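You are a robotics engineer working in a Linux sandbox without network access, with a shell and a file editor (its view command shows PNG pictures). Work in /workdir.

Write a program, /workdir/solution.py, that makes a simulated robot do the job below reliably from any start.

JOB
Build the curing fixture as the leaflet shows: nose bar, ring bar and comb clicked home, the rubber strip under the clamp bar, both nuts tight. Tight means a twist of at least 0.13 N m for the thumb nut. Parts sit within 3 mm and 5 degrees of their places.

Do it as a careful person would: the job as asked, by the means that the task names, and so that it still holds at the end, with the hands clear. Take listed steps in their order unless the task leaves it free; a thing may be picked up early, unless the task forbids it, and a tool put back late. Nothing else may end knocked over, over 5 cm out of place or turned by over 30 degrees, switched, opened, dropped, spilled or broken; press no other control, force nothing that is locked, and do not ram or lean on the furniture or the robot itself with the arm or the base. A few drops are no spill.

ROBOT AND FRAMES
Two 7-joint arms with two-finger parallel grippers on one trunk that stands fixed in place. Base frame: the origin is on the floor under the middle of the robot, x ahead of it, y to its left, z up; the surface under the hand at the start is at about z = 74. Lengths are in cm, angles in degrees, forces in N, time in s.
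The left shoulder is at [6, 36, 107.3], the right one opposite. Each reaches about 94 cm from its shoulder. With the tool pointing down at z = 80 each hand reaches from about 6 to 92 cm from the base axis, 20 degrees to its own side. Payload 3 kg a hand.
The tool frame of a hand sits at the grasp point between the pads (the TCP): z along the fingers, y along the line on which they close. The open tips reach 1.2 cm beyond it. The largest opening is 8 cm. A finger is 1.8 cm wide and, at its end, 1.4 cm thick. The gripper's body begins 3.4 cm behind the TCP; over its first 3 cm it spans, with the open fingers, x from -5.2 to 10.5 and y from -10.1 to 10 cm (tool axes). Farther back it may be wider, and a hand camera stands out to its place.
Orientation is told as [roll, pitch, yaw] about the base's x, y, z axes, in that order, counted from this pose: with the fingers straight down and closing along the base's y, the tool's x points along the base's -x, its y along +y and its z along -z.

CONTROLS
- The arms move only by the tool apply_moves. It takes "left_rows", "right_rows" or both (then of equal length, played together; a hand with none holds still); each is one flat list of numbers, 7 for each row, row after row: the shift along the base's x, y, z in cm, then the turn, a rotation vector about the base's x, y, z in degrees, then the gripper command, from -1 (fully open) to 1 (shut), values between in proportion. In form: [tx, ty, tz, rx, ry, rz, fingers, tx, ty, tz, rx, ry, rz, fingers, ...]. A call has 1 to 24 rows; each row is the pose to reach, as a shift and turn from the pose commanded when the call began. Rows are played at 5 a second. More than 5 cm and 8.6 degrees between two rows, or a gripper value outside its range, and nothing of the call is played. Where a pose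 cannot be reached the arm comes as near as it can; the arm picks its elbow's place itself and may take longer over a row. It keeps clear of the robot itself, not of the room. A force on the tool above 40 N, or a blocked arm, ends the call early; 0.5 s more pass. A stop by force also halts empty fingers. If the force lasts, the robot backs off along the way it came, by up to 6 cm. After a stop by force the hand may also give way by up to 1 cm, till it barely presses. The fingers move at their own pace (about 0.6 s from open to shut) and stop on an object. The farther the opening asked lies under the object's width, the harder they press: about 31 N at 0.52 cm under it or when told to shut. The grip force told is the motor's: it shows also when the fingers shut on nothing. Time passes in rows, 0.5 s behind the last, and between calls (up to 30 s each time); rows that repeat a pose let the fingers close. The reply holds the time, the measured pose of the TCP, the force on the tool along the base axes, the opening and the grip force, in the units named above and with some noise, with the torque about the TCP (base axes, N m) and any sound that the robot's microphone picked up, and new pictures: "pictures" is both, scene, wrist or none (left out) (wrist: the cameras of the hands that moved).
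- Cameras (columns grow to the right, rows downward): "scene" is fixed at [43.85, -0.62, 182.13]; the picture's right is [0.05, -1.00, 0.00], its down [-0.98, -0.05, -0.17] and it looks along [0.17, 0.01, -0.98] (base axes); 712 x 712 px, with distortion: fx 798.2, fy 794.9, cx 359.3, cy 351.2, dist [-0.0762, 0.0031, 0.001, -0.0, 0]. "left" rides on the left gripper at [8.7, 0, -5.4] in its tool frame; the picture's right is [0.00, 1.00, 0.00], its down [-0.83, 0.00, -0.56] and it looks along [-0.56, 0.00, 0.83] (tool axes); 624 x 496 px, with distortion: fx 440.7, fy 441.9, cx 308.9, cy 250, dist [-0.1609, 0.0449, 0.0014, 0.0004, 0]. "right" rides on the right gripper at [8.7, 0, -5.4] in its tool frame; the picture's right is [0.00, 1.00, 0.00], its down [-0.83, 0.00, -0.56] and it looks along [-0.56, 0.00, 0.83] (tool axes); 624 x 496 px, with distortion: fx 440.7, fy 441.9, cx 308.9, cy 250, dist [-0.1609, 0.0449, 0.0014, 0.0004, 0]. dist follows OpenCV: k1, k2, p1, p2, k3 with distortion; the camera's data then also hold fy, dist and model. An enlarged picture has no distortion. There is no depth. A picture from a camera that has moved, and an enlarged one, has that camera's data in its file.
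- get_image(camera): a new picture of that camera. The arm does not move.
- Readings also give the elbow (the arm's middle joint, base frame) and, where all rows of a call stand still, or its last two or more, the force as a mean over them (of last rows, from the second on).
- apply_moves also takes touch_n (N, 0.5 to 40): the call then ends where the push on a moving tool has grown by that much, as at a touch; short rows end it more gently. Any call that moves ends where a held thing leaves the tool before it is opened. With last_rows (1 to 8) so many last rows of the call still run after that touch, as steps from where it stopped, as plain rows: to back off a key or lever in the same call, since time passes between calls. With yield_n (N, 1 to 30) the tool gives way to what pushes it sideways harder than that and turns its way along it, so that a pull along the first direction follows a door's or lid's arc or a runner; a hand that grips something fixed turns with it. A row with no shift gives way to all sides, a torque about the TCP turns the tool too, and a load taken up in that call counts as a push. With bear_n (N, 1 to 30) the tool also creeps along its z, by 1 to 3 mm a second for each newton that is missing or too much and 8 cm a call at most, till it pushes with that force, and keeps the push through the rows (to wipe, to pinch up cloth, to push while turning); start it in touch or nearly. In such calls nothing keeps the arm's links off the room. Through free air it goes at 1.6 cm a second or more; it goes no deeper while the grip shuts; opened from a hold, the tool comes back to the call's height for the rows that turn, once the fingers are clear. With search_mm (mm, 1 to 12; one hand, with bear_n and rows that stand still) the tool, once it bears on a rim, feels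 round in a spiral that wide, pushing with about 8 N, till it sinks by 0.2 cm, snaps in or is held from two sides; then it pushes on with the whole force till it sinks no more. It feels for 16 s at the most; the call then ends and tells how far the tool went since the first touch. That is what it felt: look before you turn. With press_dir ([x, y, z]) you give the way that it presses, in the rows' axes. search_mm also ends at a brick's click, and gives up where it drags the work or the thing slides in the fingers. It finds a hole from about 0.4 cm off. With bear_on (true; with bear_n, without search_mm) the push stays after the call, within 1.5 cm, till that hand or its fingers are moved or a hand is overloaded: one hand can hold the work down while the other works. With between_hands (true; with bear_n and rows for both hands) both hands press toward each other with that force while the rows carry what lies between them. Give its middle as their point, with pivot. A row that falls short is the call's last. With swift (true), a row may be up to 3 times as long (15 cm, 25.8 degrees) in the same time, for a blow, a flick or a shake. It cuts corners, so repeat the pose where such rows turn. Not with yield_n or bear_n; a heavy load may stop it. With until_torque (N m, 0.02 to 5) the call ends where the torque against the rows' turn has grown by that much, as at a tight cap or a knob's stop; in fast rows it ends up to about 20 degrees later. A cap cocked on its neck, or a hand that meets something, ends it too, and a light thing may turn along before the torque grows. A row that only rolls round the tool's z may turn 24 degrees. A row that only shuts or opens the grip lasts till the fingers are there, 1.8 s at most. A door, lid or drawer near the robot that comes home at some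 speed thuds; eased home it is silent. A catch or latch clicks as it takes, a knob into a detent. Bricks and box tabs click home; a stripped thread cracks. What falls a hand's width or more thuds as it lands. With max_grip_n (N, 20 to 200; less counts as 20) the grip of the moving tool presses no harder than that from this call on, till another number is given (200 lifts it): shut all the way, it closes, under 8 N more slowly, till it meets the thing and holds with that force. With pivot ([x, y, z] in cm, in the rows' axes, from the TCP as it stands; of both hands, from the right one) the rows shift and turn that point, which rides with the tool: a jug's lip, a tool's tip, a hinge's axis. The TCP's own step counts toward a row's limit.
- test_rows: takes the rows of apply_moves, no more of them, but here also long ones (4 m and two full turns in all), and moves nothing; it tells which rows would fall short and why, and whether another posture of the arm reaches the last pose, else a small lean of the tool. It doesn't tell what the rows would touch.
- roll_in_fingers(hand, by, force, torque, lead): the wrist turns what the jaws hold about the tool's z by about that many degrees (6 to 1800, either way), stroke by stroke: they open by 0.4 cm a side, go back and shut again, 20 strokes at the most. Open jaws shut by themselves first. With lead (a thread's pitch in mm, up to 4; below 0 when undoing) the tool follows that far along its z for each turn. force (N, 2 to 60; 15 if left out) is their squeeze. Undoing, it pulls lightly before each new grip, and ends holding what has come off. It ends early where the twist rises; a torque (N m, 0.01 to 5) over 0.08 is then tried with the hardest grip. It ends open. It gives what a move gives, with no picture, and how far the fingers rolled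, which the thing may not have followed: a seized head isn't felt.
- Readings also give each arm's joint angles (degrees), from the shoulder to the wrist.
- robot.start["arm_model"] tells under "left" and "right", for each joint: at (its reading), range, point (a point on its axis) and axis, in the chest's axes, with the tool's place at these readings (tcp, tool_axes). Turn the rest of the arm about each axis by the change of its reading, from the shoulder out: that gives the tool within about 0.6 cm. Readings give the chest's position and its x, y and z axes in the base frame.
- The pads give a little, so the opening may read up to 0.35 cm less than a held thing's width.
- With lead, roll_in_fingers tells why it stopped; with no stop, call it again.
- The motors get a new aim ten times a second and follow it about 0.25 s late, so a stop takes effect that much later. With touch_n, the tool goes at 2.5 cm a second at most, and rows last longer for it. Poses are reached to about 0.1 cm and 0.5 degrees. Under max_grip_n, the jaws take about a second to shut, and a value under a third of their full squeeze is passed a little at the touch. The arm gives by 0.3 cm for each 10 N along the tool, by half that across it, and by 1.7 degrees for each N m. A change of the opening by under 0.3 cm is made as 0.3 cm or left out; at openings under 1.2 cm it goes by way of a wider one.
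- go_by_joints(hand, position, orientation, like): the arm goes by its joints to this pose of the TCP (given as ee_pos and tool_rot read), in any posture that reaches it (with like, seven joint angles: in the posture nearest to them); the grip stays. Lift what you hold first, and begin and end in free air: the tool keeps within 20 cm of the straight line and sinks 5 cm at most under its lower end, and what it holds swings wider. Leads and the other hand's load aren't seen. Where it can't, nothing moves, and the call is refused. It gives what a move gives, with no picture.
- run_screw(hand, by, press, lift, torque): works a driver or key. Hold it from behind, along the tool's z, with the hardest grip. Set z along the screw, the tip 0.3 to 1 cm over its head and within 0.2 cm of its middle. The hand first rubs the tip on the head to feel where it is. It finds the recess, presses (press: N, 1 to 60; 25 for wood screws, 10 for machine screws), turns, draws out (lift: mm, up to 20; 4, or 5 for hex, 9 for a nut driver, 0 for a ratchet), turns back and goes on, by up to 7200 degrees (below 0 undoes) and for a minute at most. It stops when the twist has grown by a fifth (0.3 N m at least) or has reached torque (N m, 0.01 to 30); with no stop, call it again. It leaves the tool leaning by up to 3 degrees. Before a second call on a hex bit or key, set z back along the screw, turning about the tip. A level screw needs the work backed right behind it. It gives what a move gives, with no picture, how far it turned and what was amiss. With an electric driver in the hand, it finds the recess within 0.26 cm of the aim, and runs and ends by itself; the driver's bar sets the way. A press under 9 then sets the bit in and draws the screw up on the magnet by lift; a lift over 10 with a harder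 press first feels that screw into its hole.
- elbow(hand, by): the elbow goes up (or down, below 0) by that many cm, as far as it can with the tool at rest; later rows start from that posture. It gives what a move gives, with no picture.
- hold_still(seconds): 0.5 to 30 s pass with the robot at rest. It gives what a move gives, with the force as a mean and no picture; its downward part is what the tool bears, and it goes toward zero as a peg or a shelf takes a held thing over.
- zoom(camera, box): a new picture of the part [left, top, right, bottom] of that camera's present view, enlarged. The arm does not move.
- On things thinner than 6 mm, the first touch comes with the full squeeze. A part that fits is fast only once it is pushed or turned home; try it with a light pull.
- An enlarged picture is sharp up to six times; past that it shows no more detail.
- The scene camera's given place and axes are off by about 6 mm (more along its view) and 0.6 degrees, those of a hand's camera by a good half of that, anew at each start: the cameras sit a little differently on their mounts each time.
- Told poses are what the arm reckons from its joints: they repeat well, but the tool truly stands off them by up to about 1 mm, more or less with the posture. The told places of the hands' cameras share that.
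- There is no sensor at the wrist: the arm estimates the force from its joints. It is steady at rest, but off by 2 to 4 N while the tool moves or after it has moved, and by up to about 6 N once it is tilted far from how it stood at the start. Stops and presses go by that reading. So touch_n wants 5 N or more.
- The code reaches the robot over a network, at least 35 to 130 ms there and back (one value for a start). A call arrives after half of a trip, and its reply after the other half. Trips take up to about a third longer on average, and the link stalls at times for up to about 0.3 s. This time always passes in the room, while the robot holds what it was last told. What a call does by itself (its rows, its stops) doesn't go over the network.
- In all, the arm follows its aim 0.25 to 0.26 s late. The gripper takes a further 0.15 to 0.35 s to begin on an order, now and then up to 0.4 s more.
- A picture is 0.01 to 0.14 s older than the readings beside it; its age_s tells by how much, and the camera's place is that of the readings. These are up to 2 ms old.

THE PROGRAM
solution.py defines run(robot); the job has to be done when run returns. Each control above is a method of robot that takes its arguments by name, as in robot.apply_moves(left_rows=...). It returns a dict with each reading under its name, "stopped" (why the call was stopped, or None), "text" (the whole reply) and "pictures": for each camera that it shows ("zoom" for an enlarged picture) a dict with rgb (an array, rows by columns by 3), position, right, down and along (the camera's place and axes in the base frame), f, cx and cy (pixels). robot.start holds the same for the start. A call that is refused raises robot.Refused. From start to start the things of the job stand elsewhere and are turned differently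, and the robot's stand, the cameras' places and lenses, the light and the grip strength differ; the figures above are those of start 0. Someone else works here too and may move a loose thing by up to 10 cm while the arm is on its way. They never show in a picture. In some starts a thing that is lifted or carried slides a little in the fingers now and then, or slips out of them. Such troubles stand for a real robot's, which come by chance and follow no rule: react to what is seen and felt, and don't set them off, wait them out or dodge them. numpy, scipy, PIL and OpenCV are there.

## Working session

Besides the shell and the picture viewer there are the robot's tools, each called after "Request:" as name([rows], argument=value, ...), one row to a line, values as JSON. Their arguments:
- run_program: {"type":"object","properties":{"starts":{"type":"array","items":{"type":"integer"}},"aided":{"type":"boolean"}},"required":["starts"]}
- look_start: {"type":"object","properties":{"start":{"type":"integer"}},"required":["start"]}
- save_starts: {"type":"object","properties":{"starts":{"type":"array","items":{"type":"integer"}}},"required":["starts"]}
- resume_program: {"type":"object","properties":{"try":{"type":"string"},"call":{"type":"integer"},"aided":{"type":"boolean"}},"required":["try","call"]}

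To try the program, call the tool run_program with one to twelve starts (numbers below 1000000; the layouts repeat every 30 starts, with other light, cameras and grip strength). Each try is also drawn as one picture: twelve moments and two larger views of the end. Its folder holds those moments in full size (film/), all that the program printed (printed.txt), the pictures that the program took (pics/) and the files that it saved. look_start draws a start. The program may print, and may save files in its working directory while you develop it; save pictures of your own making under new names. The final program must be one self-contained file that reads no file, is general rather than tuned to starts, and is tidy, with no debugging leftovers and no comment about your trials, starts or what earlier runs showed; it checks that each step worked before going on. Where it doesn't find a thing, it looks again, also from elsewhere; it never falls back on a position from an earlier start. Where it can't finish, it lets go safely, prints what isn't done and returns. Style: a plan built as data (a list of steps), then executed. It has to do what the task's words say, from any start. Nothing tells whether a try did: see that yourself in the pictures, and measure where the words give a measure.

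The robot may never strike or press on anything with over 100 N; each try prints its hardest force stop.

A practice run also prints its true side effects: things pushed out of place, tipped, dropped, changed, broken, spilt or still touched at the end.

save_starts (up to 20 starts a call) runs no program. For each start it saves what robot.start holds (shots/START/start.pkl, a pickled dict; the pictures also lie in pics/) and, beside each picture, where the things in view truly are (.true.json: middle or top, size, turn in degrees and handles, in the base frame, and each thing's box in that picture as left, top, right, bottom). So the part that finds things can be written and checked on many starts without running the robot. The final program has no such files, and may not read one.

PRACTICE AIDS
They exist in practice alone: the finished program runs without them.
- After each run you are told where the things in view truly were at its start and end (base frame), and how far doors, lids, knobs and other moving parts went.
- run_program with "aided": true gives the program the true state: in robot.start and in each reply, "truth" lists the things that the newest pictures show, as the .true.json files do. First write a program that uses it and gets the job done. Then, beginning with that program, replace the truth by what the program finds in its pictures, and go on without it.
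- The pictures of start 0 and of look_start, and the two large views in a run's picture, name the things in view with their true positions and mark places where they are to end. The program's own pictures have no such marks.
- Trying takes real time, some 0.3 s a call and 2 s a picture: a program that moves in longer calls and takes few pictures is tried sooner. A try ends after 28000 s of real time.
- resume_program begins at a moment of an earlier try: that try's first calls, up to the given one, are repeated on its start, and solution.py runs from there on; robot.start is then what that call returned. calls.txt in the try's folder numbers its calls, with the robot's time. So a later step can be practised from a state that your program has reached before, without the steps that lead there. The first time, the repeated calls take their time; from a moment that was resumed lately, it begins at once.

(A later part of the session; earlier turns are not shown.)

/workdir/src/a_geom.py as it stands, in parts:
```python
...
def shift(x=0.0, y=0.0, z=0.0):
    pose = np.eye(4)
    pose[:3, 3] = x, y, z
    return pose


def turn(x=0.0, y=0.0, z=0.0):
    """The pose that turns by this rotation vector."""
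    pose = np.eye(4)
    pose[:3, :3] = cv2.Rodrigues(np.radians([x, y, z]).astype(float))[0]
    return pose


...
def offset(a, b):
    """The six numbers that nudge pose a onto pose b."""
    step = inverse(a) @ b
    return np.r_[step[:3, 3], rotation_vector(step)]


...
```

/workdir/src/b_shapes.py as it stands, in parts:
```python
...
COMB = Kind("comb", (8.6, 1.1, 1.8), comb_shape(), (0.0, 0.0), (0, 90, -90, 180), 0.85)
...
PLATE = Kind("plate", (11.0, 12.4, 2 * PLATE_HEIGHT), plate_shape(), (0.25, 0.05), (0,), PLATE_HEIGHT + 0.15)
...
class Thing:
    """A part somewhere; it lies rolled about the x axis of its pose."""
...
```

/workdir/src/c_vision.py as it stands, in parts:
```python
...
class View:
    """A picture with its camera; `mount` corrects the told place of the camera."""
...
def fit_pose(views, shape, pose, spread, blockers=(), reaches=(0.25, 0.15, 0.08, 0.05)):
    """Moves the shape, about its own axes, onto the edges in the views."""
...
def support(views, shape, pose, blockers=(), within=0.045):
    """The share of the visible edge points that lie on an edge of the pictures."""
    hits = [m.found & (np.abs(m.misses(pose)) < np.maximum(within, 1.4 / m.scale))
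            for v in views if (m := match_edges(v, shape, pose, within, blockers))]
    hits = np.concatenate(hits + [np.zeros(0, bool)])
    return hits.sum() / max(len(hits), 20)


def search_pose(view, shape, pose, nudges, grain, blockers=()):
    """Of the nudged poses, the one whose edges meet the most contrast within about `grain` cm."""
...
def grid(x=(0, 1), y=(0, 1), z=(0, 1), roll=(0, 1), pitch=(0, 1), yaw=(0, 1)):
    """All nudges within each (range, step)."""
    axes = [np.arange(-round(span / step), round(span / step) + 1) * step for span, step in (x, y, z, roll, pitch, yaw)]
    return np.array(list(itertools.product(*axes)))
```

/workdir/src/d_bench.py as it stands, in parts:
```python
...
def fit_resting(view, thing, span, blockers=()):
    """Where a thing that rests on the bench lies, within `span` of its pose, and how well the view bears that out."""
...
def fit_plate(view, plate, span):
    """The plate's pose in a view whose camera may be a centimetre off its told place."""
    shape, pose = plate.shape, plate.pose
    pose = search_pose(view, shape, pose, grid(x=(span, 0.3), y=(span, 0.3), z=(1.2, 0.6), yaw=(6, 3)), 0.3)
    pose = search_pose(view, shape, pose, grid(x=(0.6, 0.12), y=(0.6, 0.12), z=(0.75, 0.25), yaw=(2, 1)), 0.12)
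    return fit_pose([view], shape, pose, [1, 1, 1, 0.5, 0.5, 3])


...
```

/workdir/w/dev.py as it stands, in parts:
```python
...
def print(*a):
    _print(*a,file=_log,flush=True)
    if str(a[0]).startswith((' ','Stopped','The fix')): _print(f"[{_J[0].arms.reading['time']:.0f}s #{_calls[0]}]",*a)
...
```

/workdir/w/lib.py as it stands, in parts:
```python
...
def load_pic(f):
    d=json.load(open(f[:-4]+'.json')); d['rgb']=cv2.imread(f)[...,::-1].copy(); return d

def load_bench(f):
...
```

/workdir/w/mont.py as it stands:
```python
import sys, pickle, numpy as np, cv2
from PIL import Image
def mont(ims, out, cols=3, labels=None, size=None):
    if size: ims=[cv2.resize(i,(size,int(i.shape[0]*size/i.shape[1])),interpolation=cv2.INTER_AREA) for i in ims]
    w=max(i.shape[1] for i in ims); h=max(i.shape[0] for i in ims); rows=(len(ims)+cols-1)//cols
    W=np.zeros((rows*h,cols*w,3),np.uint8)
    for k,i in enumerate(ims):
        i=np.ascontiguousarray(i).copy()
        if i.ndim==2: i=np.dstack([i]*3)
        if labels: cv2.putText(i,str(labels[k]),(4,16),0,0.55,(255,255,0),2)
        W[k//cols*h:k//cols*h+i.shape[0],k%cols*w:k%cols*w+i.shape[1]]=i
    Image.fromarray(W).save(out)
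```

```bash
cd /workdir; cat src/g_handle.py
```

```text
# ---------------------------------------------------------------- handling loose things

WORK_SITE = np.array([47.0, 0.0])   # where both hands work at ease
LOOK_HEIGHT = 8.5                   # of the hand over its grip, for a close look
LEANS = (0, 15, -15, -28, -40)      # of the tool, toward its camera
RAKE_WAY = 6.0
FINGER_ROOM = 1.4                   # by which the fingers open wider than a thing


def grip_pose(thing, yaw=0, along=0.0, lean=0):
    """The tool's pose in the frame of the thing that it takes."""
    height = (0.25 if thing.roll else thing.kind.grip_height) - thing.size[2] / 2
    return shift(along, POCKET_Y * (thing.kind is PLATE), height) @ turn(z=yaw) @ leaning(lean)


def strain(hand, tool):
    return abs(swivel(hand, tool)) / 60 + max(0.0, stretch(hand, tool) - 55) / 5


def fit_across(view, load, pose, reaches):
    """The pose of a held thing, corrected at its height only."""
    return fit_pose([view], load.shape, pose, [0.5, 0.1, 0, 0, 0, not load.round], reaches=reaches)


def fit_freely(view, load, pose):
    return fit_pose([view], load.shape, pose, [0.3, 0.03, 0.3, 0.5, 2, 0.3 * (not load.round)], reaches=(0.08, 0.05, 0.05))


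def held_squarely(load):
    return load.sure and abs(load.pose[0, 3]) < 0.7 and load.pose[2, 2] < -0.999


class Handler(Workplace):
    """Picks things up, turns them over and puts them down."""

    site = shift(*WORK_SITE)    # where the plate is to stand

    def holder(self):
        return next((hand for hand in HANDS if self.arms.load[hand]), None)

    def best_pose(self, options, heights, points, headroom_needed=0.1):
        """Of the options, each (cost, hand, tool), the cheapest that is free and within reach."""
        for _, hand, tool in sorted(options, key=lambda option: option[0] + strain(*option[1:])):
            if comfortable(hand, tool) and all(headroom(heights, points, tool @ shift(z=-back)) > headroom_needed
                                               for back in (0, 3, LOOK_HEIGHT)):
                return hand, tool
        return None, None

    def choose_grip(self, thing):
        yaws = range(0, 360, 20) if thing.round else (0, 180)
        places = (0,) if thing.kind is NUT else (0, -1.5, 1.5, -2.8, 2.8)
        options = [(10 * bool(along or lean) + abs(along) + abs(lean) / 6, hand,
                    thing.pose @ grip_pose(thing, yaw, along, lean))
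                   for hand, yaw, along, lean in itertools.product(HANDS, yaws, places, LEANS)]
        return self.best_pose(options, self.bench.heights([thing]), outline(thing.width + FINGER_ROOM))

    def approach(self, hand, thing, tool, opening):
        """Has a close look at the thing and goes down to the tool's pose beside it; gives that in the thing's frame."""
        arms = self.arms
        if thing.round:
            thing.pose = shift(*thing.pose[:3, 3]) @ turn(z=heading(tool @ DOWN))
        grip = inverse(thing.pose) @ tool
        arms.asked[hand] = 8.0
        self.travel(hand, tool @ shift(z=-LOOK_HEIGHT))
        view = arms.look(hand, corners(thing.pose, thing.size / 2 + 1.6))
        self.sight(view, thing, 1.2)
        if thing.kind is COMB:
            rivals = [Thing(COMB, thing.pose, roll) for roll in COMB.rolls if roll != thing.roll]
            rival = identify(view, [Thing(COMB, level(r.pose, r.resting_height), r.roll) for r in rivals])
            if rival and rival.score > thing.score:
                self.bench.note(rival)
                raise Trouble("the comb lies otherwise than it seemed from afar")
        thing.sure = False
        arms.asked[hand] = opening
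        arms.move(hand, thing.pose @ grip @ shift(z=-3), step=1.5)
        arms.descend(hand, thing.pose @ grip)
        arms.settle(hand, thing.pose @ grip)
        return grip

    def pick(self, thing):
        """Takes the thing off the bench, or else draws it to where that can be done."""
        hand, tool = self.choose_grip(thing)
        if not hand:
            return self.rake(thing)
        self.take(hand, thing, self.approach(hand, thing, tool, thing.width + FINGER_ROOM))
        self.bench.remove(thing)
        self.arms.rise(hand, 2.5)

    def take(self, hand, thing, grip):
        """Shuts the fingers, which centre the thing, and notes how it sits between them."""
        arms = self.arms
        arms.grip(hand, thing.width)
        tool, view = arms.pose(hand), arms.look(hand)
        pose = at_height(tool @ inverse(grip), thing.pose[2, 3])
        pose = fit_across(view, thing, pose, (0.25, 0.15, 0.08, 0.05))
        seen = fit_freely(view, thing, pose)
        load = arms.load[hand] = Thing(thing.kind, inverse(tool) @ pose, thing.roll, mounted=thing.mounted)
        load.sure = support([view], thing.shape, seen) > GOOD_FIT
        load.in_view = inverse(view.pose) @ pose, inverse(view.pose) @ seen
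        if load.kind.striped and load.roll % 180 == 0:
            load.roll = 0 if stripe_contrast(view, load.size, seen) > 0.02 else 180

    def sight_load(self, hand, view):
        """Corrects the pose of the load from a view; raises where it has slid in the fingers."""
        load, tool = self.arms.load[hand], self.arms.pose(hand)
        pose, first_seen = (view.pose @ pose for pose in load.in_view)
        seen = fit_freely(view, load, search_pose(view, load.shape, first_seen, grid(x=(1.5, 0.04)), 0.03))
        slide = offset(first_seen, seen)
        load.sure = support([view], load.shape, seen) > GOOD_FIT and np.all(np.abs(slide[::2]) < (0.15, 0.2, 2.5))
        if not load.sure:
            raise Trouble(f"the {load.kind.name} has slid in the fingers")
        load.pose = inverse(tool) @ fit_across(view, load, pose, (0.08, 0.05))

    def free_spot(self, hand, keep_free):
        """A pose of the tool that sets its load down in the open, where either hand can take it again."""
        arms = self.arms
        now, load = arms.aim[hand], arms.load[hand]
        room, from_tall = (field[::8, ::8] for field in self.bench.room())
        spots = GROUND[::8, ::8, :2]
        from_plate = np.linalg.norm(spots - keep_free, axis=2)
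        cost = (np.linalg.norm(spots - now[:2, 3], axis=2) / 10 + np.linalg.norm(spots - WORK_SITE, axis=2) / 5
                + 2 * np.maximum(0, 18 - from_plate) + np.maximum(0, 16 - from_tall) + 3 * np.maximum(0, 7 - room))
        cost[(room < load.size[0] / 2 + 0.8) | (from_plate < 15)] = np.inf
        lean = np.degrees(np.arcsin(-now[2, 0])) if now[2, 2] < -0.7 else 0
        points = outline(arms.opening(hand) + FINGER_ROOM, load)
        options = []
        for index in zip(*np.unravel_index(np.argsort(cost, axis=None)[:40], cost.shape)):
            for swing in range(-90, 91, 30) if np.isfinite(cost[index]) else ():
                tool = shift(*spots[index]) @ turn(z=easy_yaw(hand, spots[index]) + swing) @ leaning(lean)
                options.append((cost[index], hand, shift(z=BENCH - carry(tool, points)[:, 2].min()) @ tool))
        hand, tool = self.best_pose(options, self.bench.heights(), points, -0.05)
        if not hand:
            raise Trouble(f"there is no free spot for the {load.kind.name}")
        return tool

    def put_down(self, hand, tool):
        """Lowers the load toward this pose of the tool till it touches the bench, and lets go."""
        arms = self.arms
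        self.travel(hand, shift(z=2.5) @ tool)
        arms.move(hand, shift(z=-0.15) @ tool, step=0.3, touch_n=8)
        thing = arms.release(hand, FINGER_ROOM)
        thing.pose, thing.sure = level(thing.pose, thing.resting_height), thing.sure and thing.pose[2, 2] > 0.99
        self.bench.note(thing)
        arms.rise(hand, 4)

    def put_aside(self, hand, keep_free=None):
        keep_free = self.plate().pose[:2, 3] if keep_free is None else keep_free
        self.put_down(hand, self.free_spot(hand, keep_free))

    def rake(self, thing):
        """Draws a thing that cannot be gripped where it lies into the open, with the finger tips."""
        arms = self.arms
        spread = 0.0 if thing.kind is NUT else 3.0
        room = np.minimum(self.bench.room([thing])[0], 12)
        options = []
        for side in range(0, 360, 30) if thing.round else (90, 270):
            facing = at_height(thing.pose, BENCH + 0.2) @ turn(z=side)
            end = carry(facing, (RAKE_WAY, 0, 0))
            cost = np.linalg.norm(end[:2] - WORK_SITE) - room[cells(end)]
            behind = facing @ shift(x=-thing.size[1] / 2 - HALF_FINGER - 0.9)
            options += [(cost + abs(lean) / 10, hand, behind @ turn(z=yaw) @ leaning(lean))
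                        for hand, yaw, lean in itertools.product(HANDS, (0, 180), LEANS)]
        hand, tool = self.best_pose(options, self.bench.heights(), outline(spread))
        if not hand:
            raise Trouble(f"the {thing.kind.name} lies out of reach")
        self.approach(hand, thing, tool, spread)
        way = unit((thing.pose[:3, 3] - carry(arms.aim[hand], (0, 0, TIPS))) * [1, 1, 0])
        arms.move(hand, shift(*way * (RAKE_WAY + 0.9)) @ arms.aim[hand], step=0.5, touch_n=12)
        arms.move(hand, shift(*-0.5 * way) @ arms.aim[hand])
        arms.rise(hand, 4)
        thing.pose = shift(*way * RAKE_WAY) @ thing.pose

    def roll_over(self, hand):
        """Turns the load a quarter about its length: the other hand takes its end, rolls, and gives it back."""
        arms, helper, side = self.arms, other(hand), SIDE[hand]
        load = arms.load[hand]
        self.travel(hand, shift(47, self.plate().pose[1, 3] + 20 * side, 92.5) @ turn(z=-90 * side) @ DOWN)
        self.sight_load(hand, arms.look(hand))
        middle = carry(arms.pose(hand), load.pose[:3, 3])
        end = shift(*middle) @ shift(y=-side * (load.size[0] / 2 - 0.4)) @ turn(x=90 * side) @ DOWN
        arms.asked[helper] = load.size[2] + 1.9
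        elbow_in = shift(56, -26 * side, 92) @ DOWN     # by way of this pose the helper's elbow does not swing out
        self.travel(helper, elbow_in, alone=False)
        self.travel(helper, end @ shift(z=-8), alone=False)
        try:
            arms.move(helper, end @ shift(z=-3))
            arms.descend(helper, end)
            arms.settle(helper, end)
            arms.grip(helper, load.size[2])
            part = arms.release(hand, 2.3)
            quarter = 90 if part.roll < 0 else -90
            rolled = end @ turn(z=quarter * np.sign(part.pose[:3, 0] @ end[:3, 2]))
            part.roll = int(wrap(part.roll + quarter))
            arms.load[helper] = Thing(part.kind, inverse(rolled) @ part.pose, part.roll, sure=False)
            arms.move(helper, rolled)
            view = arms.look(hand)
            hiding = finger_solids(arms.pose(helper), arms.opening(helper))
            part.pose = fit_pose([view], part.shape, part.pose, [0.2, 0.2, 0.2, 1, 1, 1], hiding)
            part.pose = level(part.pose, part.pose[2, 3])
            grip = grip_pose(part, 0 if part.pose[:3, 0] @ arms.aim[hand][:3, 0] < 0 else 180)
            arms.settle(hand, part.pose @ grip)
            self.take(hand, part, grip)
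            arms.load[helper] = None
        finally:
            if not arms.load[helper]:
                arms.set_fingers(helper, 3.5)
            arms.move(helper, arms.aim[helper] @ shift(z=-9), end @ shift(z=-9))
            self.travel(helper, elbow_in, alone=False)

    def fetch(self, kind):
        """Ends with one hand holding a part of this kind upright by its middle, and tells which."""
        for _ in range(12):
            hand = self.holder()
            load = hand and self.arms.load[hand]
            if not load:
                self.pick(self.locate(kind)[0])
            elif load.kind is not kind or not held_squarely(load):
                self.put_aside(hand)
            elif load.roll:
                self.roll_over(hand)
            else:
                return hand
        raise Trouble(f"the {kind.name} cannot be got into a good grip")

    def choose_site(self):
        """Where the plate should stand, and the parts that lie in its way there."""
        plate, parts = self.bench.plate, self.bench.parts
        room, from_tall = self.bench.room(self.bench.things())
        spots = GROUND[..., :2]
        farther = np.max([np.linalg.norm(spots - shoulder(hand)[:2], axis=2) for hand in HANDS], axis=0)
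        cost = (np.linalg.norm(spots - WORK_SITE, axis=2) / 4 + 3 * np.maximum(0, farther - 62)
                + 3 * np.maximum(0, 19 - from_tall) + 10 * np.maximum(0, 9.5 - room))
        gaps = [distance_to(footprint(*part.boxes()[0])) for part in parts]
        for gap in gaps:
            cost += 6 * (gap < 9.3) + np.maximum(0, 13 - gap) / 3
        best = np.unravel_index(cost.argmin(), cost.shape)
        site = shift(*spots[best], plate.resting_height)
        return site, [part for part, gap in zip(parts, gaps) if gap[best] < 9.3]

    def place_plate(self):
        """Stands the plate square before the robot, where both hands get at it from all sides."""
        for _ in range(16):
            hand = self.holder()
            load = hand and self.arms.load[hand]
            if not load:
                for kind in KINDS:
                    self.locate(kind, kind.count)
                plate = self.plate()
                self.site, in_the_way = self.choose_site()
                if apart(plate.pose, self.site) < 3 and abs(wrap(heading(plate.pose), 180)) < 20:
                    return
                self.pick((in_the_way + [plate])[0])
            elif load.kind is PLATE:
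                tools = [self.site @ turn(z=yaw) @ inverse(load.pose) for yaw in (0, 180)]
                self.put_down(hand, min(tools, key=lambda tool: strain(hand, tool)))
            else:
                self.put_aside(hand, self.site[:2, 3])
        raise Trouble("the plate cannot be brought to a free place")
```

```bash
cd /workdir; cat src/h_job.py; cat w/dev.py; cat w/build.sh; cat w/lib.py
```

```text
# ---------------------------------------------------------------- the job

CLICK_FORCE = 33.0      # the most that a part is pressed with
TIGHT_TORQUE = 0.24     # well over what the job asks, and under what the fingers can pass on
ATTEMPTS = 8


class Job(Handler):
    """The steps of the leaflet."""

    def over_seat(self, seat, foot, grip, hands=HANDS):
        """The hand, and the tool's pose on the plate, for a part at this height over its seat."""
        plate = self.plate()
        if seat.kind is NUT:
            toward_middle = np.degrees(np.arctan2(seat.y, seat.x))
            yaws = [toward_middle + swing for swing in (0, -30, 30, -60, 60, -90, 90)]
        else:
            yaws = [0, 180]
        options = [(k / 4 * (seat.kind is NUT), hand, plate.pose @ seat.pose(foot) @ turn(z=yaw) @ grip)
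                   for hand in hands for k, yaw in enumerate(yaws)]
        _, hand, tool = min(options, key=lambda option: option[0] + strain(*option[1:]))
        return hand, inverse(plate.pose) @ tool

    def mount(self, seat):
        """Lays a part onto its pins or studs, or into its pocket."""
        arms = self.arms
        hand = self.fetch(seat.kind)
        load = arms.load[hand]
        _, tool = self.over_seat(seat, seat.laid, inverse(load.pose), [hand])
        part, mouth = tool @ load.pose, seat.mouth - seat.laid
        self.travel(hand, self.plate().pose @ shift(z=mouth + 0.9) @ tool)
        for _ in range(2):
            view = arms.look(hand)
            self.sight_load(hand, view)
            goal = self.sight_plate(hand, view) @ part @ inverse(load.pose)
            arms.settle(hand, shift(z=mouth + 0.25) @ goal)
        self.lower(hand, goal, mouth)
        arms.rise(hand, 0.025 * max(0, arms.push(hand)) + seat.drop)
        arms.release(hand, 0.38)
        arms.rise(hand, 3)
        self.inspect(hand, seat, seat.laid)
        self.bench.mounted.append((seat.kind.shape, seat.pose(seat.foot)))

    def lower(self, hand, goal, mouth):
        """Lets the load sink to the goal under a light push, feeling for the way in if it sits on the rim."""
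        arms, searched = self.arms, False
        for _ in range(6):
            before = arms.pose(hand)[2, 3] - goal[2, 3]
            arms.play(hand, [arms.aim[hand]] * int(5 + 4 * before), bear_n=10)
            left = arms.pose(hand)[2, 3] - goal[2, 3]
            if left > min(0.25, mouth / 2) and before - left < 0.1 and not searched:
                arms.play(hand, [arms.aim[hand]] * 3, bear_n=10, search_mm=3)
                left, searched = arms.pose(hand)[2, 3] - goal[2, 3], True
            if left < min(0.25, mouth / 2):
                return
        raise Trouble(f"the {arms.load[hand].kind.name} does not go in")

    def inspect(self, hand, seat, foot):
        """Checks from above that a part sits at its seat; gives the height of its foot."""
        arms = self.arms
        _, tool = self.over_seat(seat, foot, shift(z=6) @ DOWN, [hand])
        arms.asked[hand] = 8.0
        self.travel(hand, self.plate().pose @ tool)
        view = arms.look(hand)
        plate = self.sight_plate(hand, view)
        expected = plate @ seat.pose(foot)
        seen = fit_pose([view], seat.kind.shape, expected, [0.1, 0.1, 0.1, 0.5, 1, seat.kind is not NUT])
        miss = offset(expected, seen)
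        if support([view], seat.kind.shape, seen) < GOOD_FIT or np.abs(miss[:3]).max() > 0.25:
            raise Trouble(f"the {seat.kind.name} does not sit at its place")

    def click(self, seat):
        """Presses this part home, and the earlier ones again where a catch was heard to let go."""
        due = CLICK_SEATS[:CLICK_SEATS.index(seat) + 1]
        for each in due[min(self.arms.latched, len(due) - 1):] + due:
            if self.arms.latched < len(due):
                self.press(each)
        if self.arms.latched < len(due):
            raise Trouble(f"the {seat.kind.name} has not clicked")

    def press(self, seat):
        """Presses on a part with the shut fingers, harder by degrees, till it is heard to snap in."""
        arms = self.arms
        hand, tool = self.over_seat(seat, seat.foot, shift(z=seat.kind.size[2] / 2) @ leaning(0))
        self.travel(hand, self.plate().pose @ shift(z=4) @ tool)
        top = self.sight_plate(hand, arms.look(hand)) @ tool
        arms.asked[hand], latched = 0.0, arms.latched
        arms.move(hand, shift(z=1.2) @ top, step=0.7)
        arms.move(hand, shift(z=-0.5) @ top, step=0.3)
        for _ in range(14):
            if arms.latched > latched or arms.push(hand) > CLICK_FORCE:
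                break
            arms.rise(hand, -0.12)
        arms.rise(hand, 4)

    def nut_height(self, hand, seat):
        """Looks at a nut on its stud; gives the plate's pose and the height of the nut's foot."""
        view = self.arms.look(hand)
        plate = self.sight_plate(hand, view)
        pose = search_pose(view, NUT.shape, plate @ seat.pose((seat.foot + seat.laid) / 2), grid(z=(0.4, 0.04)), 0.05)
        pose = fit_pose([view], NUT.shape, pose, [0.01, 0.01, 0.3, 0.1, 0.1, 0], reaches=(0.08, 0.05))
        if support([view], NUT.shape, pose) < GOOD_FIT:
            raise Trouble("the thumb nut is not on its stud")
        return plate, (inverse(plate) @ pose)[2, 3] - NUT.size[2] / 2

    def run_down(self, seat):
        """Spins a nut down its stud till it nearly bears on the clamp bar."""
        arms = self.arms
        for _ in range(6):
            grip = grip_pose(Thing(NUT, np.eye(4)))
            hand, tool = self.over_seat(seat, seat.foot, grip)
            arms.asked[hand] = 8.0
            self.travel(hand, self.plate().pose @ shift(z=4) @ tool)
            plate, foot = self.nut_height(hand, seat)
            if foot < seat.foot + 0.04:
                return
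            tool = plate @ shift(z=foot - seat.foot) @ tool
            arms.asked[hand] = NUT.size[1] + 0.9
            arms.move(hand, shift(z=2) @ tool, step=0.7)
            arms.descend(hand, tool)
            arms.settle(hand, tool)
            turns = min((foot - seat.foot) / THREAD_PITCH, 5)
            reply = arms.call("roll_in_fingers", hand=hand, by=360 * turns, force=15, torque=0.1, lead=10 * THREAD_PITCH)
            arms.aim[hand], arms.asked[hand] = arms.pose(hand), arms.opening(hand)
            arms.rise(hand, 3)
            if foot - reply["fingers rolled"] / 360 * THREAD_PITCH < seat.foot + (0.1 if reply["stopped"] else 0.02):
                return
        raise Trouble("the thumb nut does not run down")

    def tighten(self, seat):
        """One hand holds the plate down by the nose bar while the other twists the nut."""
        arms, plate = self.arms, self.plate()
        nut = seat.pose(seat.foot)
        rest = shift(-0.7 * seat.x, NOSE_SEAT.y, NOSE_SEAT.foot + NOSE_BAR.size[2])
        yaw = np.degrees(np.arctan2(*(rest - nut)[1::-1, 3]))
        grip = nut @ grip_pose(Thing(NUT, np.eye(4)), yaw)
        press = rest @ turn(z=yaw + 180) @ leaning(30)
        hand = "left" if (plate.pose @ (nut - rest))[1, 3] > 0 else "right"
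        helper = other(hand)
        arms.asked[hand], arms.asked[helper] = 8.0, 0.0
        self.travel(hand, plate.pose @ shift(z=4) @ grip)
        self.travel(helper, plate.pose @ shift(z=4) @ press, alone=False)
        try:
            pose, _ = self.nut_height(hand, seat)
            arms.move(helper, pose @ shift(z=0.3) @ press, step=1.0)
            arms.play(helper, [arms.aim[helper]] * 6, bear_n=12, bear_on=True, press_dir=[0, 0, -1])
            pose, _ = self.nut_height(hand, seat)
            arms.asked[hand] = NUT.size[1] + 0.9
            arms.move(hand, pose @ shift(z=2) @ grip, step=0.7)
            arms.descend(hand, pose @ grip)
            self.twist(hand, pose @ grip @ turn(z=-20))
        finally:
            arms.set_fingers(hand, NUT.size[1] + 0.9)
            arms.rise(hand, 5)
            arms.rise(helper, 5)
            self.park(helper)

    def twist(self, hand, start):
        """Stroke by stroke, till the twist has reached its mark in three strokes of four."""
        arms, stops = self.arms, []
        for _ in range(24):
            arms.settle(hand, start)
            arms.grip(hand, NUT.size[1])
            reply = arms.play(hand, [start @ turn(z=angle) for angle in range(2, 42, 2)], until_torque=TIGHT_TORQUE)
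            if difference(start, arms.pose(hand))[1] > 4:       # a stop before that comes from the grip itself
                stops.append(bool(reply["stopped"]))
                if stops[-1] and sum(stops[-4:]) >= 3:
                    return
            arms.set_fingers(hand, NUT.size[1] + 0.9)
        raise Trouble("the thumb nut does not get tight")

    def clear_hands(self):
        for hand in HANDS:
            self.park(hand)

    def recover(self):
        """Lets go of what is not meant to be held, lifts the hands and doubts the plate's place."""
        arms = self.arms
        for hand in HANDS:
            if arms.load[hand] and arms.opening(hand) < 0.4:
                lost = arms.release(hand, 0.6)
                lost.pose, lost.sure = level(lost.pose, lost.resting_height), False
                self.bench.note(lost)
            if not arms.load[hand] and arms.asked[hand] < arms.opening(hand) - 0.3:
                arms.set_fingers(hand, arms.opening(hand) + 0.6)
            arms.aim[hand] = arms.pose(hand)
            if arms.aim[hand][2, 3] < BENCH + 10:
                arms.rise(hand, 5)
        for hand in sorted(HANDS, key=lambda hand: arms.aim[hand][2, 2], reverse=True):
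            self.park(hand)
        if self.bench.plate:
            self.bench.plate.sure = False

    def carry_out(self, action, arguments):
        """Tries a step till it has worked; gives the last trouble if it has not."""
        trouble = None
        for _ in range(ATTEMPTS):
            try:
                if trouble:
                    self.recover()
                action(self, *arguments)
                return None
            except (Trouble, self.arms.robot.Refused) as error:
                trouble = error
                print(f"  {trouble}")
        return trouble

    def leave_safely(self):
        self.recover()
        while hand := self.holder():
            self.put_down(hand, self.free_spot(hand, self.site[:2, 3]))
        self.clear_hands()


PLAN = [
    ("find the plate and the parts", Job.survey),
    ("stand the plate where both hands reach it", Job.place_plate),
    ("check the left camera against the plate", Job.calibrate, "left"),
    ("check the right camera against the plate", Job.calibrate, "right"),
    ("lay the nose bar on its pins", Job.mount, NOSE_SEAT),
    ("click the nose bar home", Job.click, NOSE_SEAT),
    ("lay the ring bar on its pins", Job.mount, RING_SEAT),
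    ("click the ring bar home", Job.click, RING_SEAT),
    ("stand the comb in its pocket", Job.mount, COMB_SEAT),
    ("click the comb home", Job.click, COMB_SEAT),
    ("lay the rubber strip over the studs", Job.mount, STRIP_SEAT),
    ("lay the clamp bar on the strip", Job.mount, CLAMP_SEAT),
    ("set the first nut on its stud", Job.mount, NUT_SEATS[0]),
    ("run the first nut down", Job.run_down, NUT_SEATS[0]),
    ("set the second nut on its stud", Job.mount, NUT_SEATS[1]),
    ("run the second nut down", Job.run_down, NUT_SEATS[1]),
    ("tighten the first nut", Job.tighten, NUT_SEATS[0]),
    ("tighten the second nut", Job.tighten, NUT_SEATS[1]),
    ("try the first nut again", Job.tighten, NUT_SEATS[0]),
    ("take the hands clear", Job.clear_hands),
]


def run(robot):
    job = Job(robot)
    for number, (name, action, *arguments) in enumerate(PLAN):
        print(name)
        trouble = job.carry_out(action, arguments)
        if trouble:
            job.carry_out(Job.leave_safely, ())
            print(f"Stopped: {trouble}. Not done: " + "; ".join(step[0] for step in PLAN[number:]))
            return
    print("The fixture is built.")

# ---- development only
import pickle, time as _time, traceback
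np.set_printoptions(precision=2, suppress=True, linewidth=190)
def six(p): return np.r_[p[:3,3],rotation_vector(p)]
def xyh(p): return f"({p[0,3]:.2f},{p[1,3]:.2f},{p[2,3]:.2f} h{heading(p):.1f})"
def overlay(v,items,scale=1.0,within=0.045):
    im=cv2.resize(v.rgb,None,fx=scale,fy=scale,interpolation=cv2.INTER_CUBIC)
    for s,pose,bl in items:
        m=match_edges(v,s,pose,within,bl)
        if m:
            u=v.project(carry(pose,m.points)); ok=m.found&(np.abs(m.misses(pose))<np.maximum(within,1/m.scale))
            for a,o in zip(u,ok): cv2.circle(im,tuple(int(round(((k+.5)*scale-.5)*16)) for k in a),14,(0,255,255) if o else (255,0,0),-1,cv2.LINE_AA,4)
    return im
_odd={}; _n=[0]; _J=[None]; _calls=[0]
def save(tag,v,items):
    _n[0]+=1; cv2.imwrite(f'o{_n[0]:03d}_{tag}.jpg',overlay(v,items)[...,::-1]); return f'o{_n[0]:03d}'
_log=open('log.txt','w'); _print=print
def log(*a): _print(f"  [{_J[0].arms.reading['time']:.0f}s #{_calls[0]}]",*a,file=_log,flush=True)
def print(*a):
    _print(*a,file=_log,flush=True)
    if str(a[0]).startswith((' ','Stopped','The fix')): _print(f"[{_J[0].arms.reading['time']:.0f}s #{_calls[0]}]",*a)
def wrapm(cls,name,after=None,before=None):
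    f=getattr(cls,name)
    def g(self,*a,**k):
        c=before(self,*a,**k) if before else None
        r=None
        try:
            r=f(self,*a,**k); return r
        finally:
            if after: after(self,r,c,*a,**k)
    g.__name__=name; setattr(cls,name,g)
def _init(self,r,c,robot): _J[0]=self
wrapm(Workplace,'__init__',_init)
def _call(self,r,c,control,**k):
    _calls[0]+=1
    if r and 'leant' in r['text']: print(' LEANT',[l for l in r['text'].split('\n') if 'leant' in l])
    if r and 'left_elbow' in r:
        for h in HANDS:
            q=r[h+'_joint angles']
            if (abs(r[h+'_elbow'][1])>42 or max(abs(q[0]),abs(q[2]))>75 or abs(q[4])>140) and _odd.get(h)!=round(q[0]/5): _odd[h]=round(q[0]/5); log('POSTURE',h,q,r[h+'_elbow'],r[h+'_ee_pos'])
    if r and 'until_torque' not in k and (r.get('stopped') or r.get('heard') or 'bear_n' in k or control=='roll_in_fingers'):
        h=k.get('hand') or ('left' if 'left_rows' in k else 'right')
        log(control,h,{a:b for a,b in k.items() if not a.endswith('rows')},'pos',r.get(h+'_ee_pos'),'F',r.get(h+'_force'),'w',r.get(h+'_width'),r.get('fingers rolled') or '',r.get('heard') or '',(r.get('stopped') or '')[:90])
wrapm(Arms,'call',_call)
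_sc=[None]; _stripe=stripe_contrast; _ff=fit_freely
def fit_freely(view,load,pose):
    r=_ff(view,load,pose); _sc[0]=round(float(_stripe(view,load.size,r)),3); return r
def _sight(self,r,c,view,thing,span,blockers=()):
    log('sight',thing.kind.name,thing.roll,f'{thing.score:.2f}',xyh(thing.pose),'moved',offset(c,thing.pose)[[0,1,5]],save(thing.kind.name.split()[0],view,[(thing.shape,thing.pose,blockers)]))
wrapm(Workplace,'sight',_sight,lambda s,view,thing,*a:thing.pose.copy())
def _note(self,r,c,thing): log('note',thing.kind.name,thing.roll,f'{thing.score:.2f}',xyh(thing.pose),thing.sure)
wrapm(Bench,'note',_note)
def _take(self,r,c,hand,thing,grip):
    l=self.arms.load[hand]
    if l: log('take',hand,l.kind.name,'w',self.arms.opening(hand),'pose',six(DOWN@l.pose),'seen-pose',offset(*l.in_view),l.sure,'roll',l.roll,'stripes',_sc[0])
wrapm(Handler,'take',_take)
def _sl(self,r,c,hand,view):
    l=self.arms.load[hand]; fs=view.pose@l.in_view[1]; seen=fit_freely(view,l,search_pose(view,l.shape,fs,grid(x=(1.5,.04)),.03))
    log('load',l.kind.name,'slide',offset(fs,seen),f'{support([view],l.shape,seen):.2f}','corr',offset(c,l.pose)[[0,1,5]],save('load',view,[(l.shape,seen,())]))
wrapm(Handler,'sight_load',_sl,lambda s,hand,view:s.arms.load[hand].pose.copy())
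wrapm(Workplace,'calibrate',lambda s,r,c,hand:log('mount',hand,six(s.arms.mount[hand]),xyh(s.bench.plate.pose)))
wrapm(Handler,'choose_grip',lambda s,r,c,thing:log('grip',thing.kind.name,r and r[0],r and r[0] and (six(inverse(thing.pose)@r[1]@DOWN),round(swivel(*r)),round(stretch(*r),1))))
wrapm(Handler,'choose_site',lambda s,r,c:r and log('site',xyh(r[0]),[p.kind.name for p in r[1]]))
wrapm(Handler,'put_down',None,lambda s,hand,tool:log('put_down',hand,s.arms.load[hand].kind.name,xyh(tool)))
wrapm(Job,'lower',lambda s,r,c,hand,goal,mouth:log('lowered to',offset(goal,s.arms.pose(hand))),lambda s,hand,goal,mouth:log('lower',hand,xyh(goal),'mouth',round(mouth,2)))
wrapm(Arms,'play',lambda s,r,c,hand,poses,**k:'until_torque' in k and log('stroke',round(difference(poses[0],s.pose(hand))[1]+2,1),bool(r and r['stopped']),s.opening(hand)))
wrapm(Job,'nut_height',lambda s,r,c,hand,seat:log('nut foot',r and round(r[1],3)))
def _dump(self,r,c,action,arguments):
    b=self.bench
    pickle.dump(dict(seen=np.packbits(b.seen),bare=np.packbits(b.bare),own=b.own_tint,things=[(t.kind.name,t.pose,t.roll,t.sure) for t in b.things()],mount=self.arms.mount,asked=self.arms.asked,calls=_calls[0]),open(f'state{_calls[0]:04d}.pkl','wb'))
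    log('step ended',r or '')
wrapm(Job,'carry_out',_dump)
PLAN=[(n,getattr(Job,a.__name__),*r) for n,a,*r in PLAN]
#!/bin/bash
# usage: build.sh [extra files]
cd /workdir; cat src/*.py "$@" > solution.py; python3 -m py_compile solution.py && wc -l solution.py
import sys,pickle,json,glob,os,time; sys.path.insert(0,'/workdir/w')
_src=''.join(open(f).read() for f in sorted(glob.glob('/workdir/src/*.py')))
exec(compile(_src,'src','exec'))
np.set_printoptions(precision=2,suppress=True,linewidth=170)
from mont import mont
KN={'fixture plate':PLATE,'rubber strip':STRIP,'clamp bar':CLAMP_BAR,'slotted nose bar':NOSE_BAR,'brass ring bar':RING_BAR,'cord comb':COMB,'thumb nut':NUT}
def layout(n):
    T=[]
    for f in sorted(glob.glob(f'/workdir/shots/{n}/pics/*.true.json')):
        for t in json.load(open(f))['things']:
            if not any(u['name']==t['name'] and u['centre']==t['centre'] for u in T): T.append(t)
    return T
def load_pic(f):
    d=json.load(open(f[:-4]+'.json')); d['rgb']=cv2.imread(f)[...,::-1].copy(); return d

def load_bench(f):
    d=pickle.load(open(f,'rb')); b=Bench(); n=MAP_SIZE[0]*MAP_SIZE[1]
    b.seen=np.unpackbits(d['seen'])[:n].reshape(MAP_SIZE).astype(bool); b.bare=np.unpackbits(d['bare'])[:n].reshape(MAP_SIZE).astype(bool); b.own_tint=d['own']
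    K={k.name:k for k in KINDS}
    for name,pose,roll,sure in d['things']:
        t=Thing(K[name],pose,roll,sure=sure,mounted=b.mounted if name=='plate' else [])
        if name=='plate': b.plate=t
        else: b.parts.append(t)
    return b,d
def draw_bench(b,marks=()):
    h=b.heights()-BENCH; im=np.zeros(MAP_SIZE+(3,),np.uint8); im[b.seen]=(90,90,90); im[b.bare]=(60,130,60)
    im[h>.1]=(im[h>.1]*.5+np.c_[np.clip(h[h>.1]*20+60,0,127),np.clip(h[h>.1]*4,0,127),h[h>.1]*0]).astype(np.uint8)
    for p in marks: im[footprint(p,PLATE.size/np.float64(2))&~footprint(p,np.array(PLATE.size)/2-.4)]=255
    return im[::-1,::-1].copy()
```

View /workdir/start0/pics/000_scene.png

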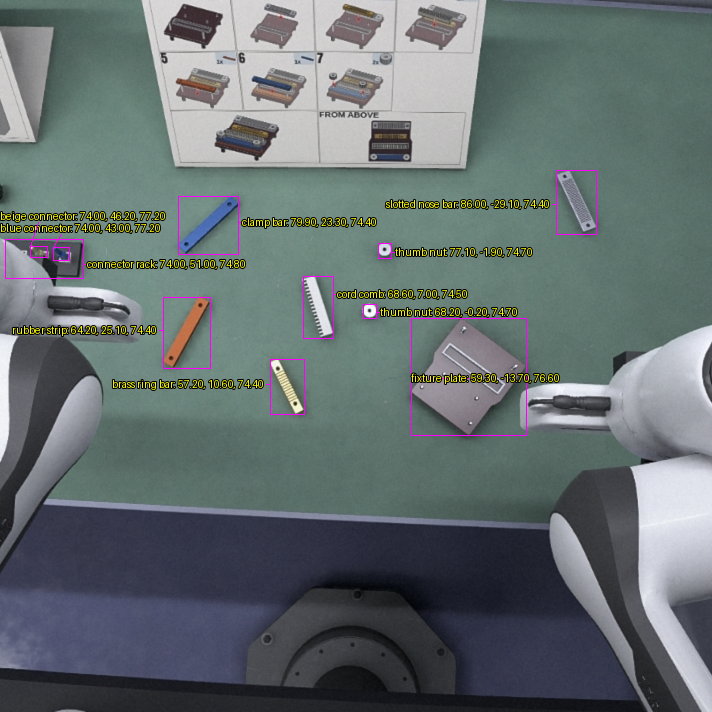

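```bash
cd /workdir/w; cat maps.py fitdbg.py show.py; ls ../runs | tr '\n' ' '; cp -r ../src ../src_v1_backup
```

```text
from lib import *
ims=[];names=[]
for r in sys.argv[1:]:
    for d in sorted(glob.glob(f'/workdir/runs/{r}*')):
        fs=sorted(glob.glob(d+'/state*.pkl'))
        if not fs: continue
        b,_=load_bench(fs[0]); J=Handler.__new__(Handler); J.bench=b
        t=time.time(); site,way=J.choose_site(); t1=time.time()-t
        out=[]
        for th in b.things():
            h,tool=J.choose_grip(th)
            if h is None: out.append(th.kind.name+':NONE')
            else:
                g=inverse(th.pose)@tool; lean=np.degrees(np.arcsin(-tool[2,0])); al=carry(g,(0,0,TIPS))[0]
                if abs(lean)>1 or abs(al)>.1: out.append(f'{th.kind.name}:{h[0]} lean{lean:.0f} al{al:.1f}')
        print(d.split('/')[-1],'site',site[:2,3],[p.kind.name for p in way],out,f'{t1:.2f}s {time.time()-t:.1f}s')
        ims.append(draw_bench(b,[site])); names.append(d.split('_')[-1])
mont(ims,'/workdir/w/a.png',min(len(ims),5),names,size=660 if len(ims)<3 else 396)
from lib import *
v=View(load_pic(glob.glob('/workdir/runs/022_start11/pics/154_*.png')[0]),load_bench('/workdir/runs/022_start11/state0150.pkl')[1]['mount']['right'])
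t=Thing(COMB,shift(50.10,-43.26,74.55)@turn(z=52.9),90)
p=search_pose(v,t.shape,t.pose,grid(x=(1.2,.15),y=(1.2,.15),yaw=(6,2)),.12); print(offset(t.pose,p),offset(t.pose,shift(50.4,-43.9,74.55)@turn(z=52.6)))
print(fit_resting(v,t,1.2)[1])
for g in (.06,.09,.12,.2):
    p=search_pose(v,t.shape,t.pose,grid(x=(1.2,.15),y=(1.2,.15),yaw=(6,2)),g); q=fit_pose([v],t.shape,p,[1,1,.3,.2,.2,3]); print(g,offset(t.pose,p),offset(t.pose,q),support([v],t.shape,q))
v=View(load_pic(glob.glob('/workdir/runs/022_start28/pics/028_*.png')[0]),np.eye(4))
t=Thing(PLATE,shift(57.11,-0.58,76.7)@turn(z=105.1))
q=fit_plate(v,t,1.2); print(offset(t.pose,q),support([v],t.shape,q))
import sys,glob; sys.path.insert(0,'w')
from mont import *
fs=[f for a in sys.argv[3:] for f in sorted(glob.glob(a))]
mont([np.array(Image.open(f).convert('RGB')) for f in fs],'w/a.png',int(sys.argv[1]),[f.split('/')[-1][:-4] for f in fs],size=int(sys.argv[2]))
003_start1 004_start1 005_start2 006_start1 007_start1 008_start1 009_start1 010_start1 011_start1 012_start1 013_start1 014_start1 015_start1 016_start3 016_start7 017_start3 018_start3 019_start3 020_start3 021_start3 021_start7 022_start0 022_start11 022_start20 022_start28 022_start3 022_start8 023_start11 024_start11 025_start11 026_start3 027_start1 027_start10 027_start12 027_start13 027_start14 027_start15 027_start16 027_start2 027_start4 027_start5 027_start6 027_start9 028_start17 028_start18 028_start19 028_start21 028_start22 028_start23 028_start24 028_start25 028_start26 028_start27 028_start29 
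```

```bash
cd /workdir/w; export OMP_NUM_THREADS=1; cat > fitdbg.py <<'E'
from lib import *
v=View(load_pic('/workdir/runs/022_start11/pics/182_zoom.png'),load_bench('/workdir/runs/022_start11/state0150.pkl')[1]['mount']['right'])
t=Thing(COMB,shift(50.10,-43.26,74.55)@turn(z=52.9),90)
p=search_pose(v,t.shape,t.pose,grid(x=(1.2,.15),y=(1.2,.15),yaw=(6,2)),.12); print(offset(t.pose,p),offset(t.pose,shift(50.4,-43.9,74.55)@turn(z=52.6)))
print(fit_resting(v,t,1.2)[1])
for roll in (90,-90):
  t.roll=roll
  for g in (.06,.09,.12,.2):
    p=search_pose(v,t.shape,t.pose,grid(x=(1.2,.15),y=(1.2,.15),yaw=(6,2)),g); q=fit_pose([v],t.shape,p,[1,1,.3,.2,.2,3]); print(roll,g,offset(t.pose,p),offset(t.pose,q),support([v],t.shape,q))
v2=View(load_pic('/workdir/runs/022_start28/pics/034_zoom.png'),np.eye(4))
t=Thing(PLATE,shift(57.11,-0.58,76.7)@turn(z=105.1))
t0=time.time(); q=fit_plate(v2,t,1.2); print(offset(t.pose,q),support([v2],t.shape,q),time.time()-t0)
t0=time.time(); print(fit_resting(v2,t,1.2)[1],time.time()-t0)
mont([v.rgb,v2.rgb],'a.png',2,['comb','plate'],size=500)
E
python3 fitdbg.py; grep -n "comb" ../runs/022_start11/log.txt | head -20
```

```text
[-0.15 -0.6   0.    0.    0.    0.  ] [-0.33 -0.63  0.    0.    0.   -0.3 ]
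0.45652173913043476
90 0.06 [-0.9 -0.6  0.   0.   0.   0. ] [-0.93 -0.57  0.06  0.   -0.01 -0.27] 0.6384180790960452
90 0.09 [-0.15 -0.6   0.    0.    0.    0.  ] [-0.19 -0.57  0.06  0.   -0.01 -0.31] 0.45652173913043476
90 0.12 [-0.15 -0.6   0.    0.    0.    0.  ] [-0.19 -0.57  0.06  0.   -0.01 -0.31] 0.45652173913043476
90 0.2 [-0.15 -0.6   0.    0.    0.    0.  ] [-0.19 -0.57  0.06  0.   -0.01 -0.31] 0.45652173913043476
-90 0.06 [-0.3 -0.6  0.   0.   0.   0. ] [-0.41 -0.57  0.08  0.02 -0.01 -0.31] 0.533678756476684
-90 0.09 [-0.45 -0.6   0.    0.    0.    0.  ] [-0.41 -0.57  0.08  0.02 -0.01 -0.3 ] 0.533678756476684
-90 0.12 [-0.3 -0.6  0.   0.   0.   0. ] [-0.41 -0.57  0.08  0.02 -0.01 -0.31] 0.533678756476684
-90 0.2 [-0.3 -0.6  0.   0.   0.   0. ] [-0.41 -0.57  0.08  0.02 -0.01 -0.31] 0.533678756476684
[ 0.49 -0.09  0.87 -0.01  0.1   0.41] 0.8576512455516014 0.4000275135040283
0.46381578947368424 0.16421771049499512
7:  [22s #20] note comb 90 0.75 (50.10,-43.26,74.55 h52.9) True
69:stand the comb in its pocket
70:  [215s #150] grip comb right (array([ 0. ,  0. ,  0.9, -0. , -0. ,  0. ]), 17, np.float64(37.6))
71:  [223s #154] sight comb 90 0.46 (50.10,-43.26,74.55 h52.9) moved [0. 0. 0.] o017
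72:  the comb is not where it was
74:  [229s #159] note comb 90 0.99 (50.42,-43.93,74.55 h52.7) True
75:  [229s #159] grip comb right (array([ 0. ,  0. ,  0.9,  0. , -0. ,  0. ]), 18, np.float64(38.0))
76:  [234s #161] sight comb 90 0.91 (50.40,-43.90,74.55 h52.6) moved [ 0.01  0.04 -0.18] o018
77:  [240s #166] take right comb w 1.71 pose [-0.11  0.16 -0.9   0.    0.    0.18] seen-pose [-0.01 -0.    0.03 -0.12 -0.27 -0.03] True roll 90 stripes 0.003
79:  [257s #174] load comb slide [ 0.01 -0.   -0.   -0.08 -0.03 -0.05] 0.87 corr [ 0.03 -0.05 -0.03] o019
80:  [280s #190] take right comb w 1.03 pose [-0.    0.07 -1.19  0.   -0.    0.18] seen-pose [-0.05  0.    0.04  0.05  0.33 -0.  ] True roll 0 stripes 0.109
81:  [296s #197] load comb slide [-0.03 -0.01  0.02 -0.17  0.19 -0.1 ] 0.92 corr [-0.04 -0.06 -0.18] o020
83:  [298s #201] load comb slide [-0.03 -0.01  0.02 -0.18  0.14 -0.07] 0.92 corr [ 0.03 -0.01  0.08] o022
90:click the comb home
```

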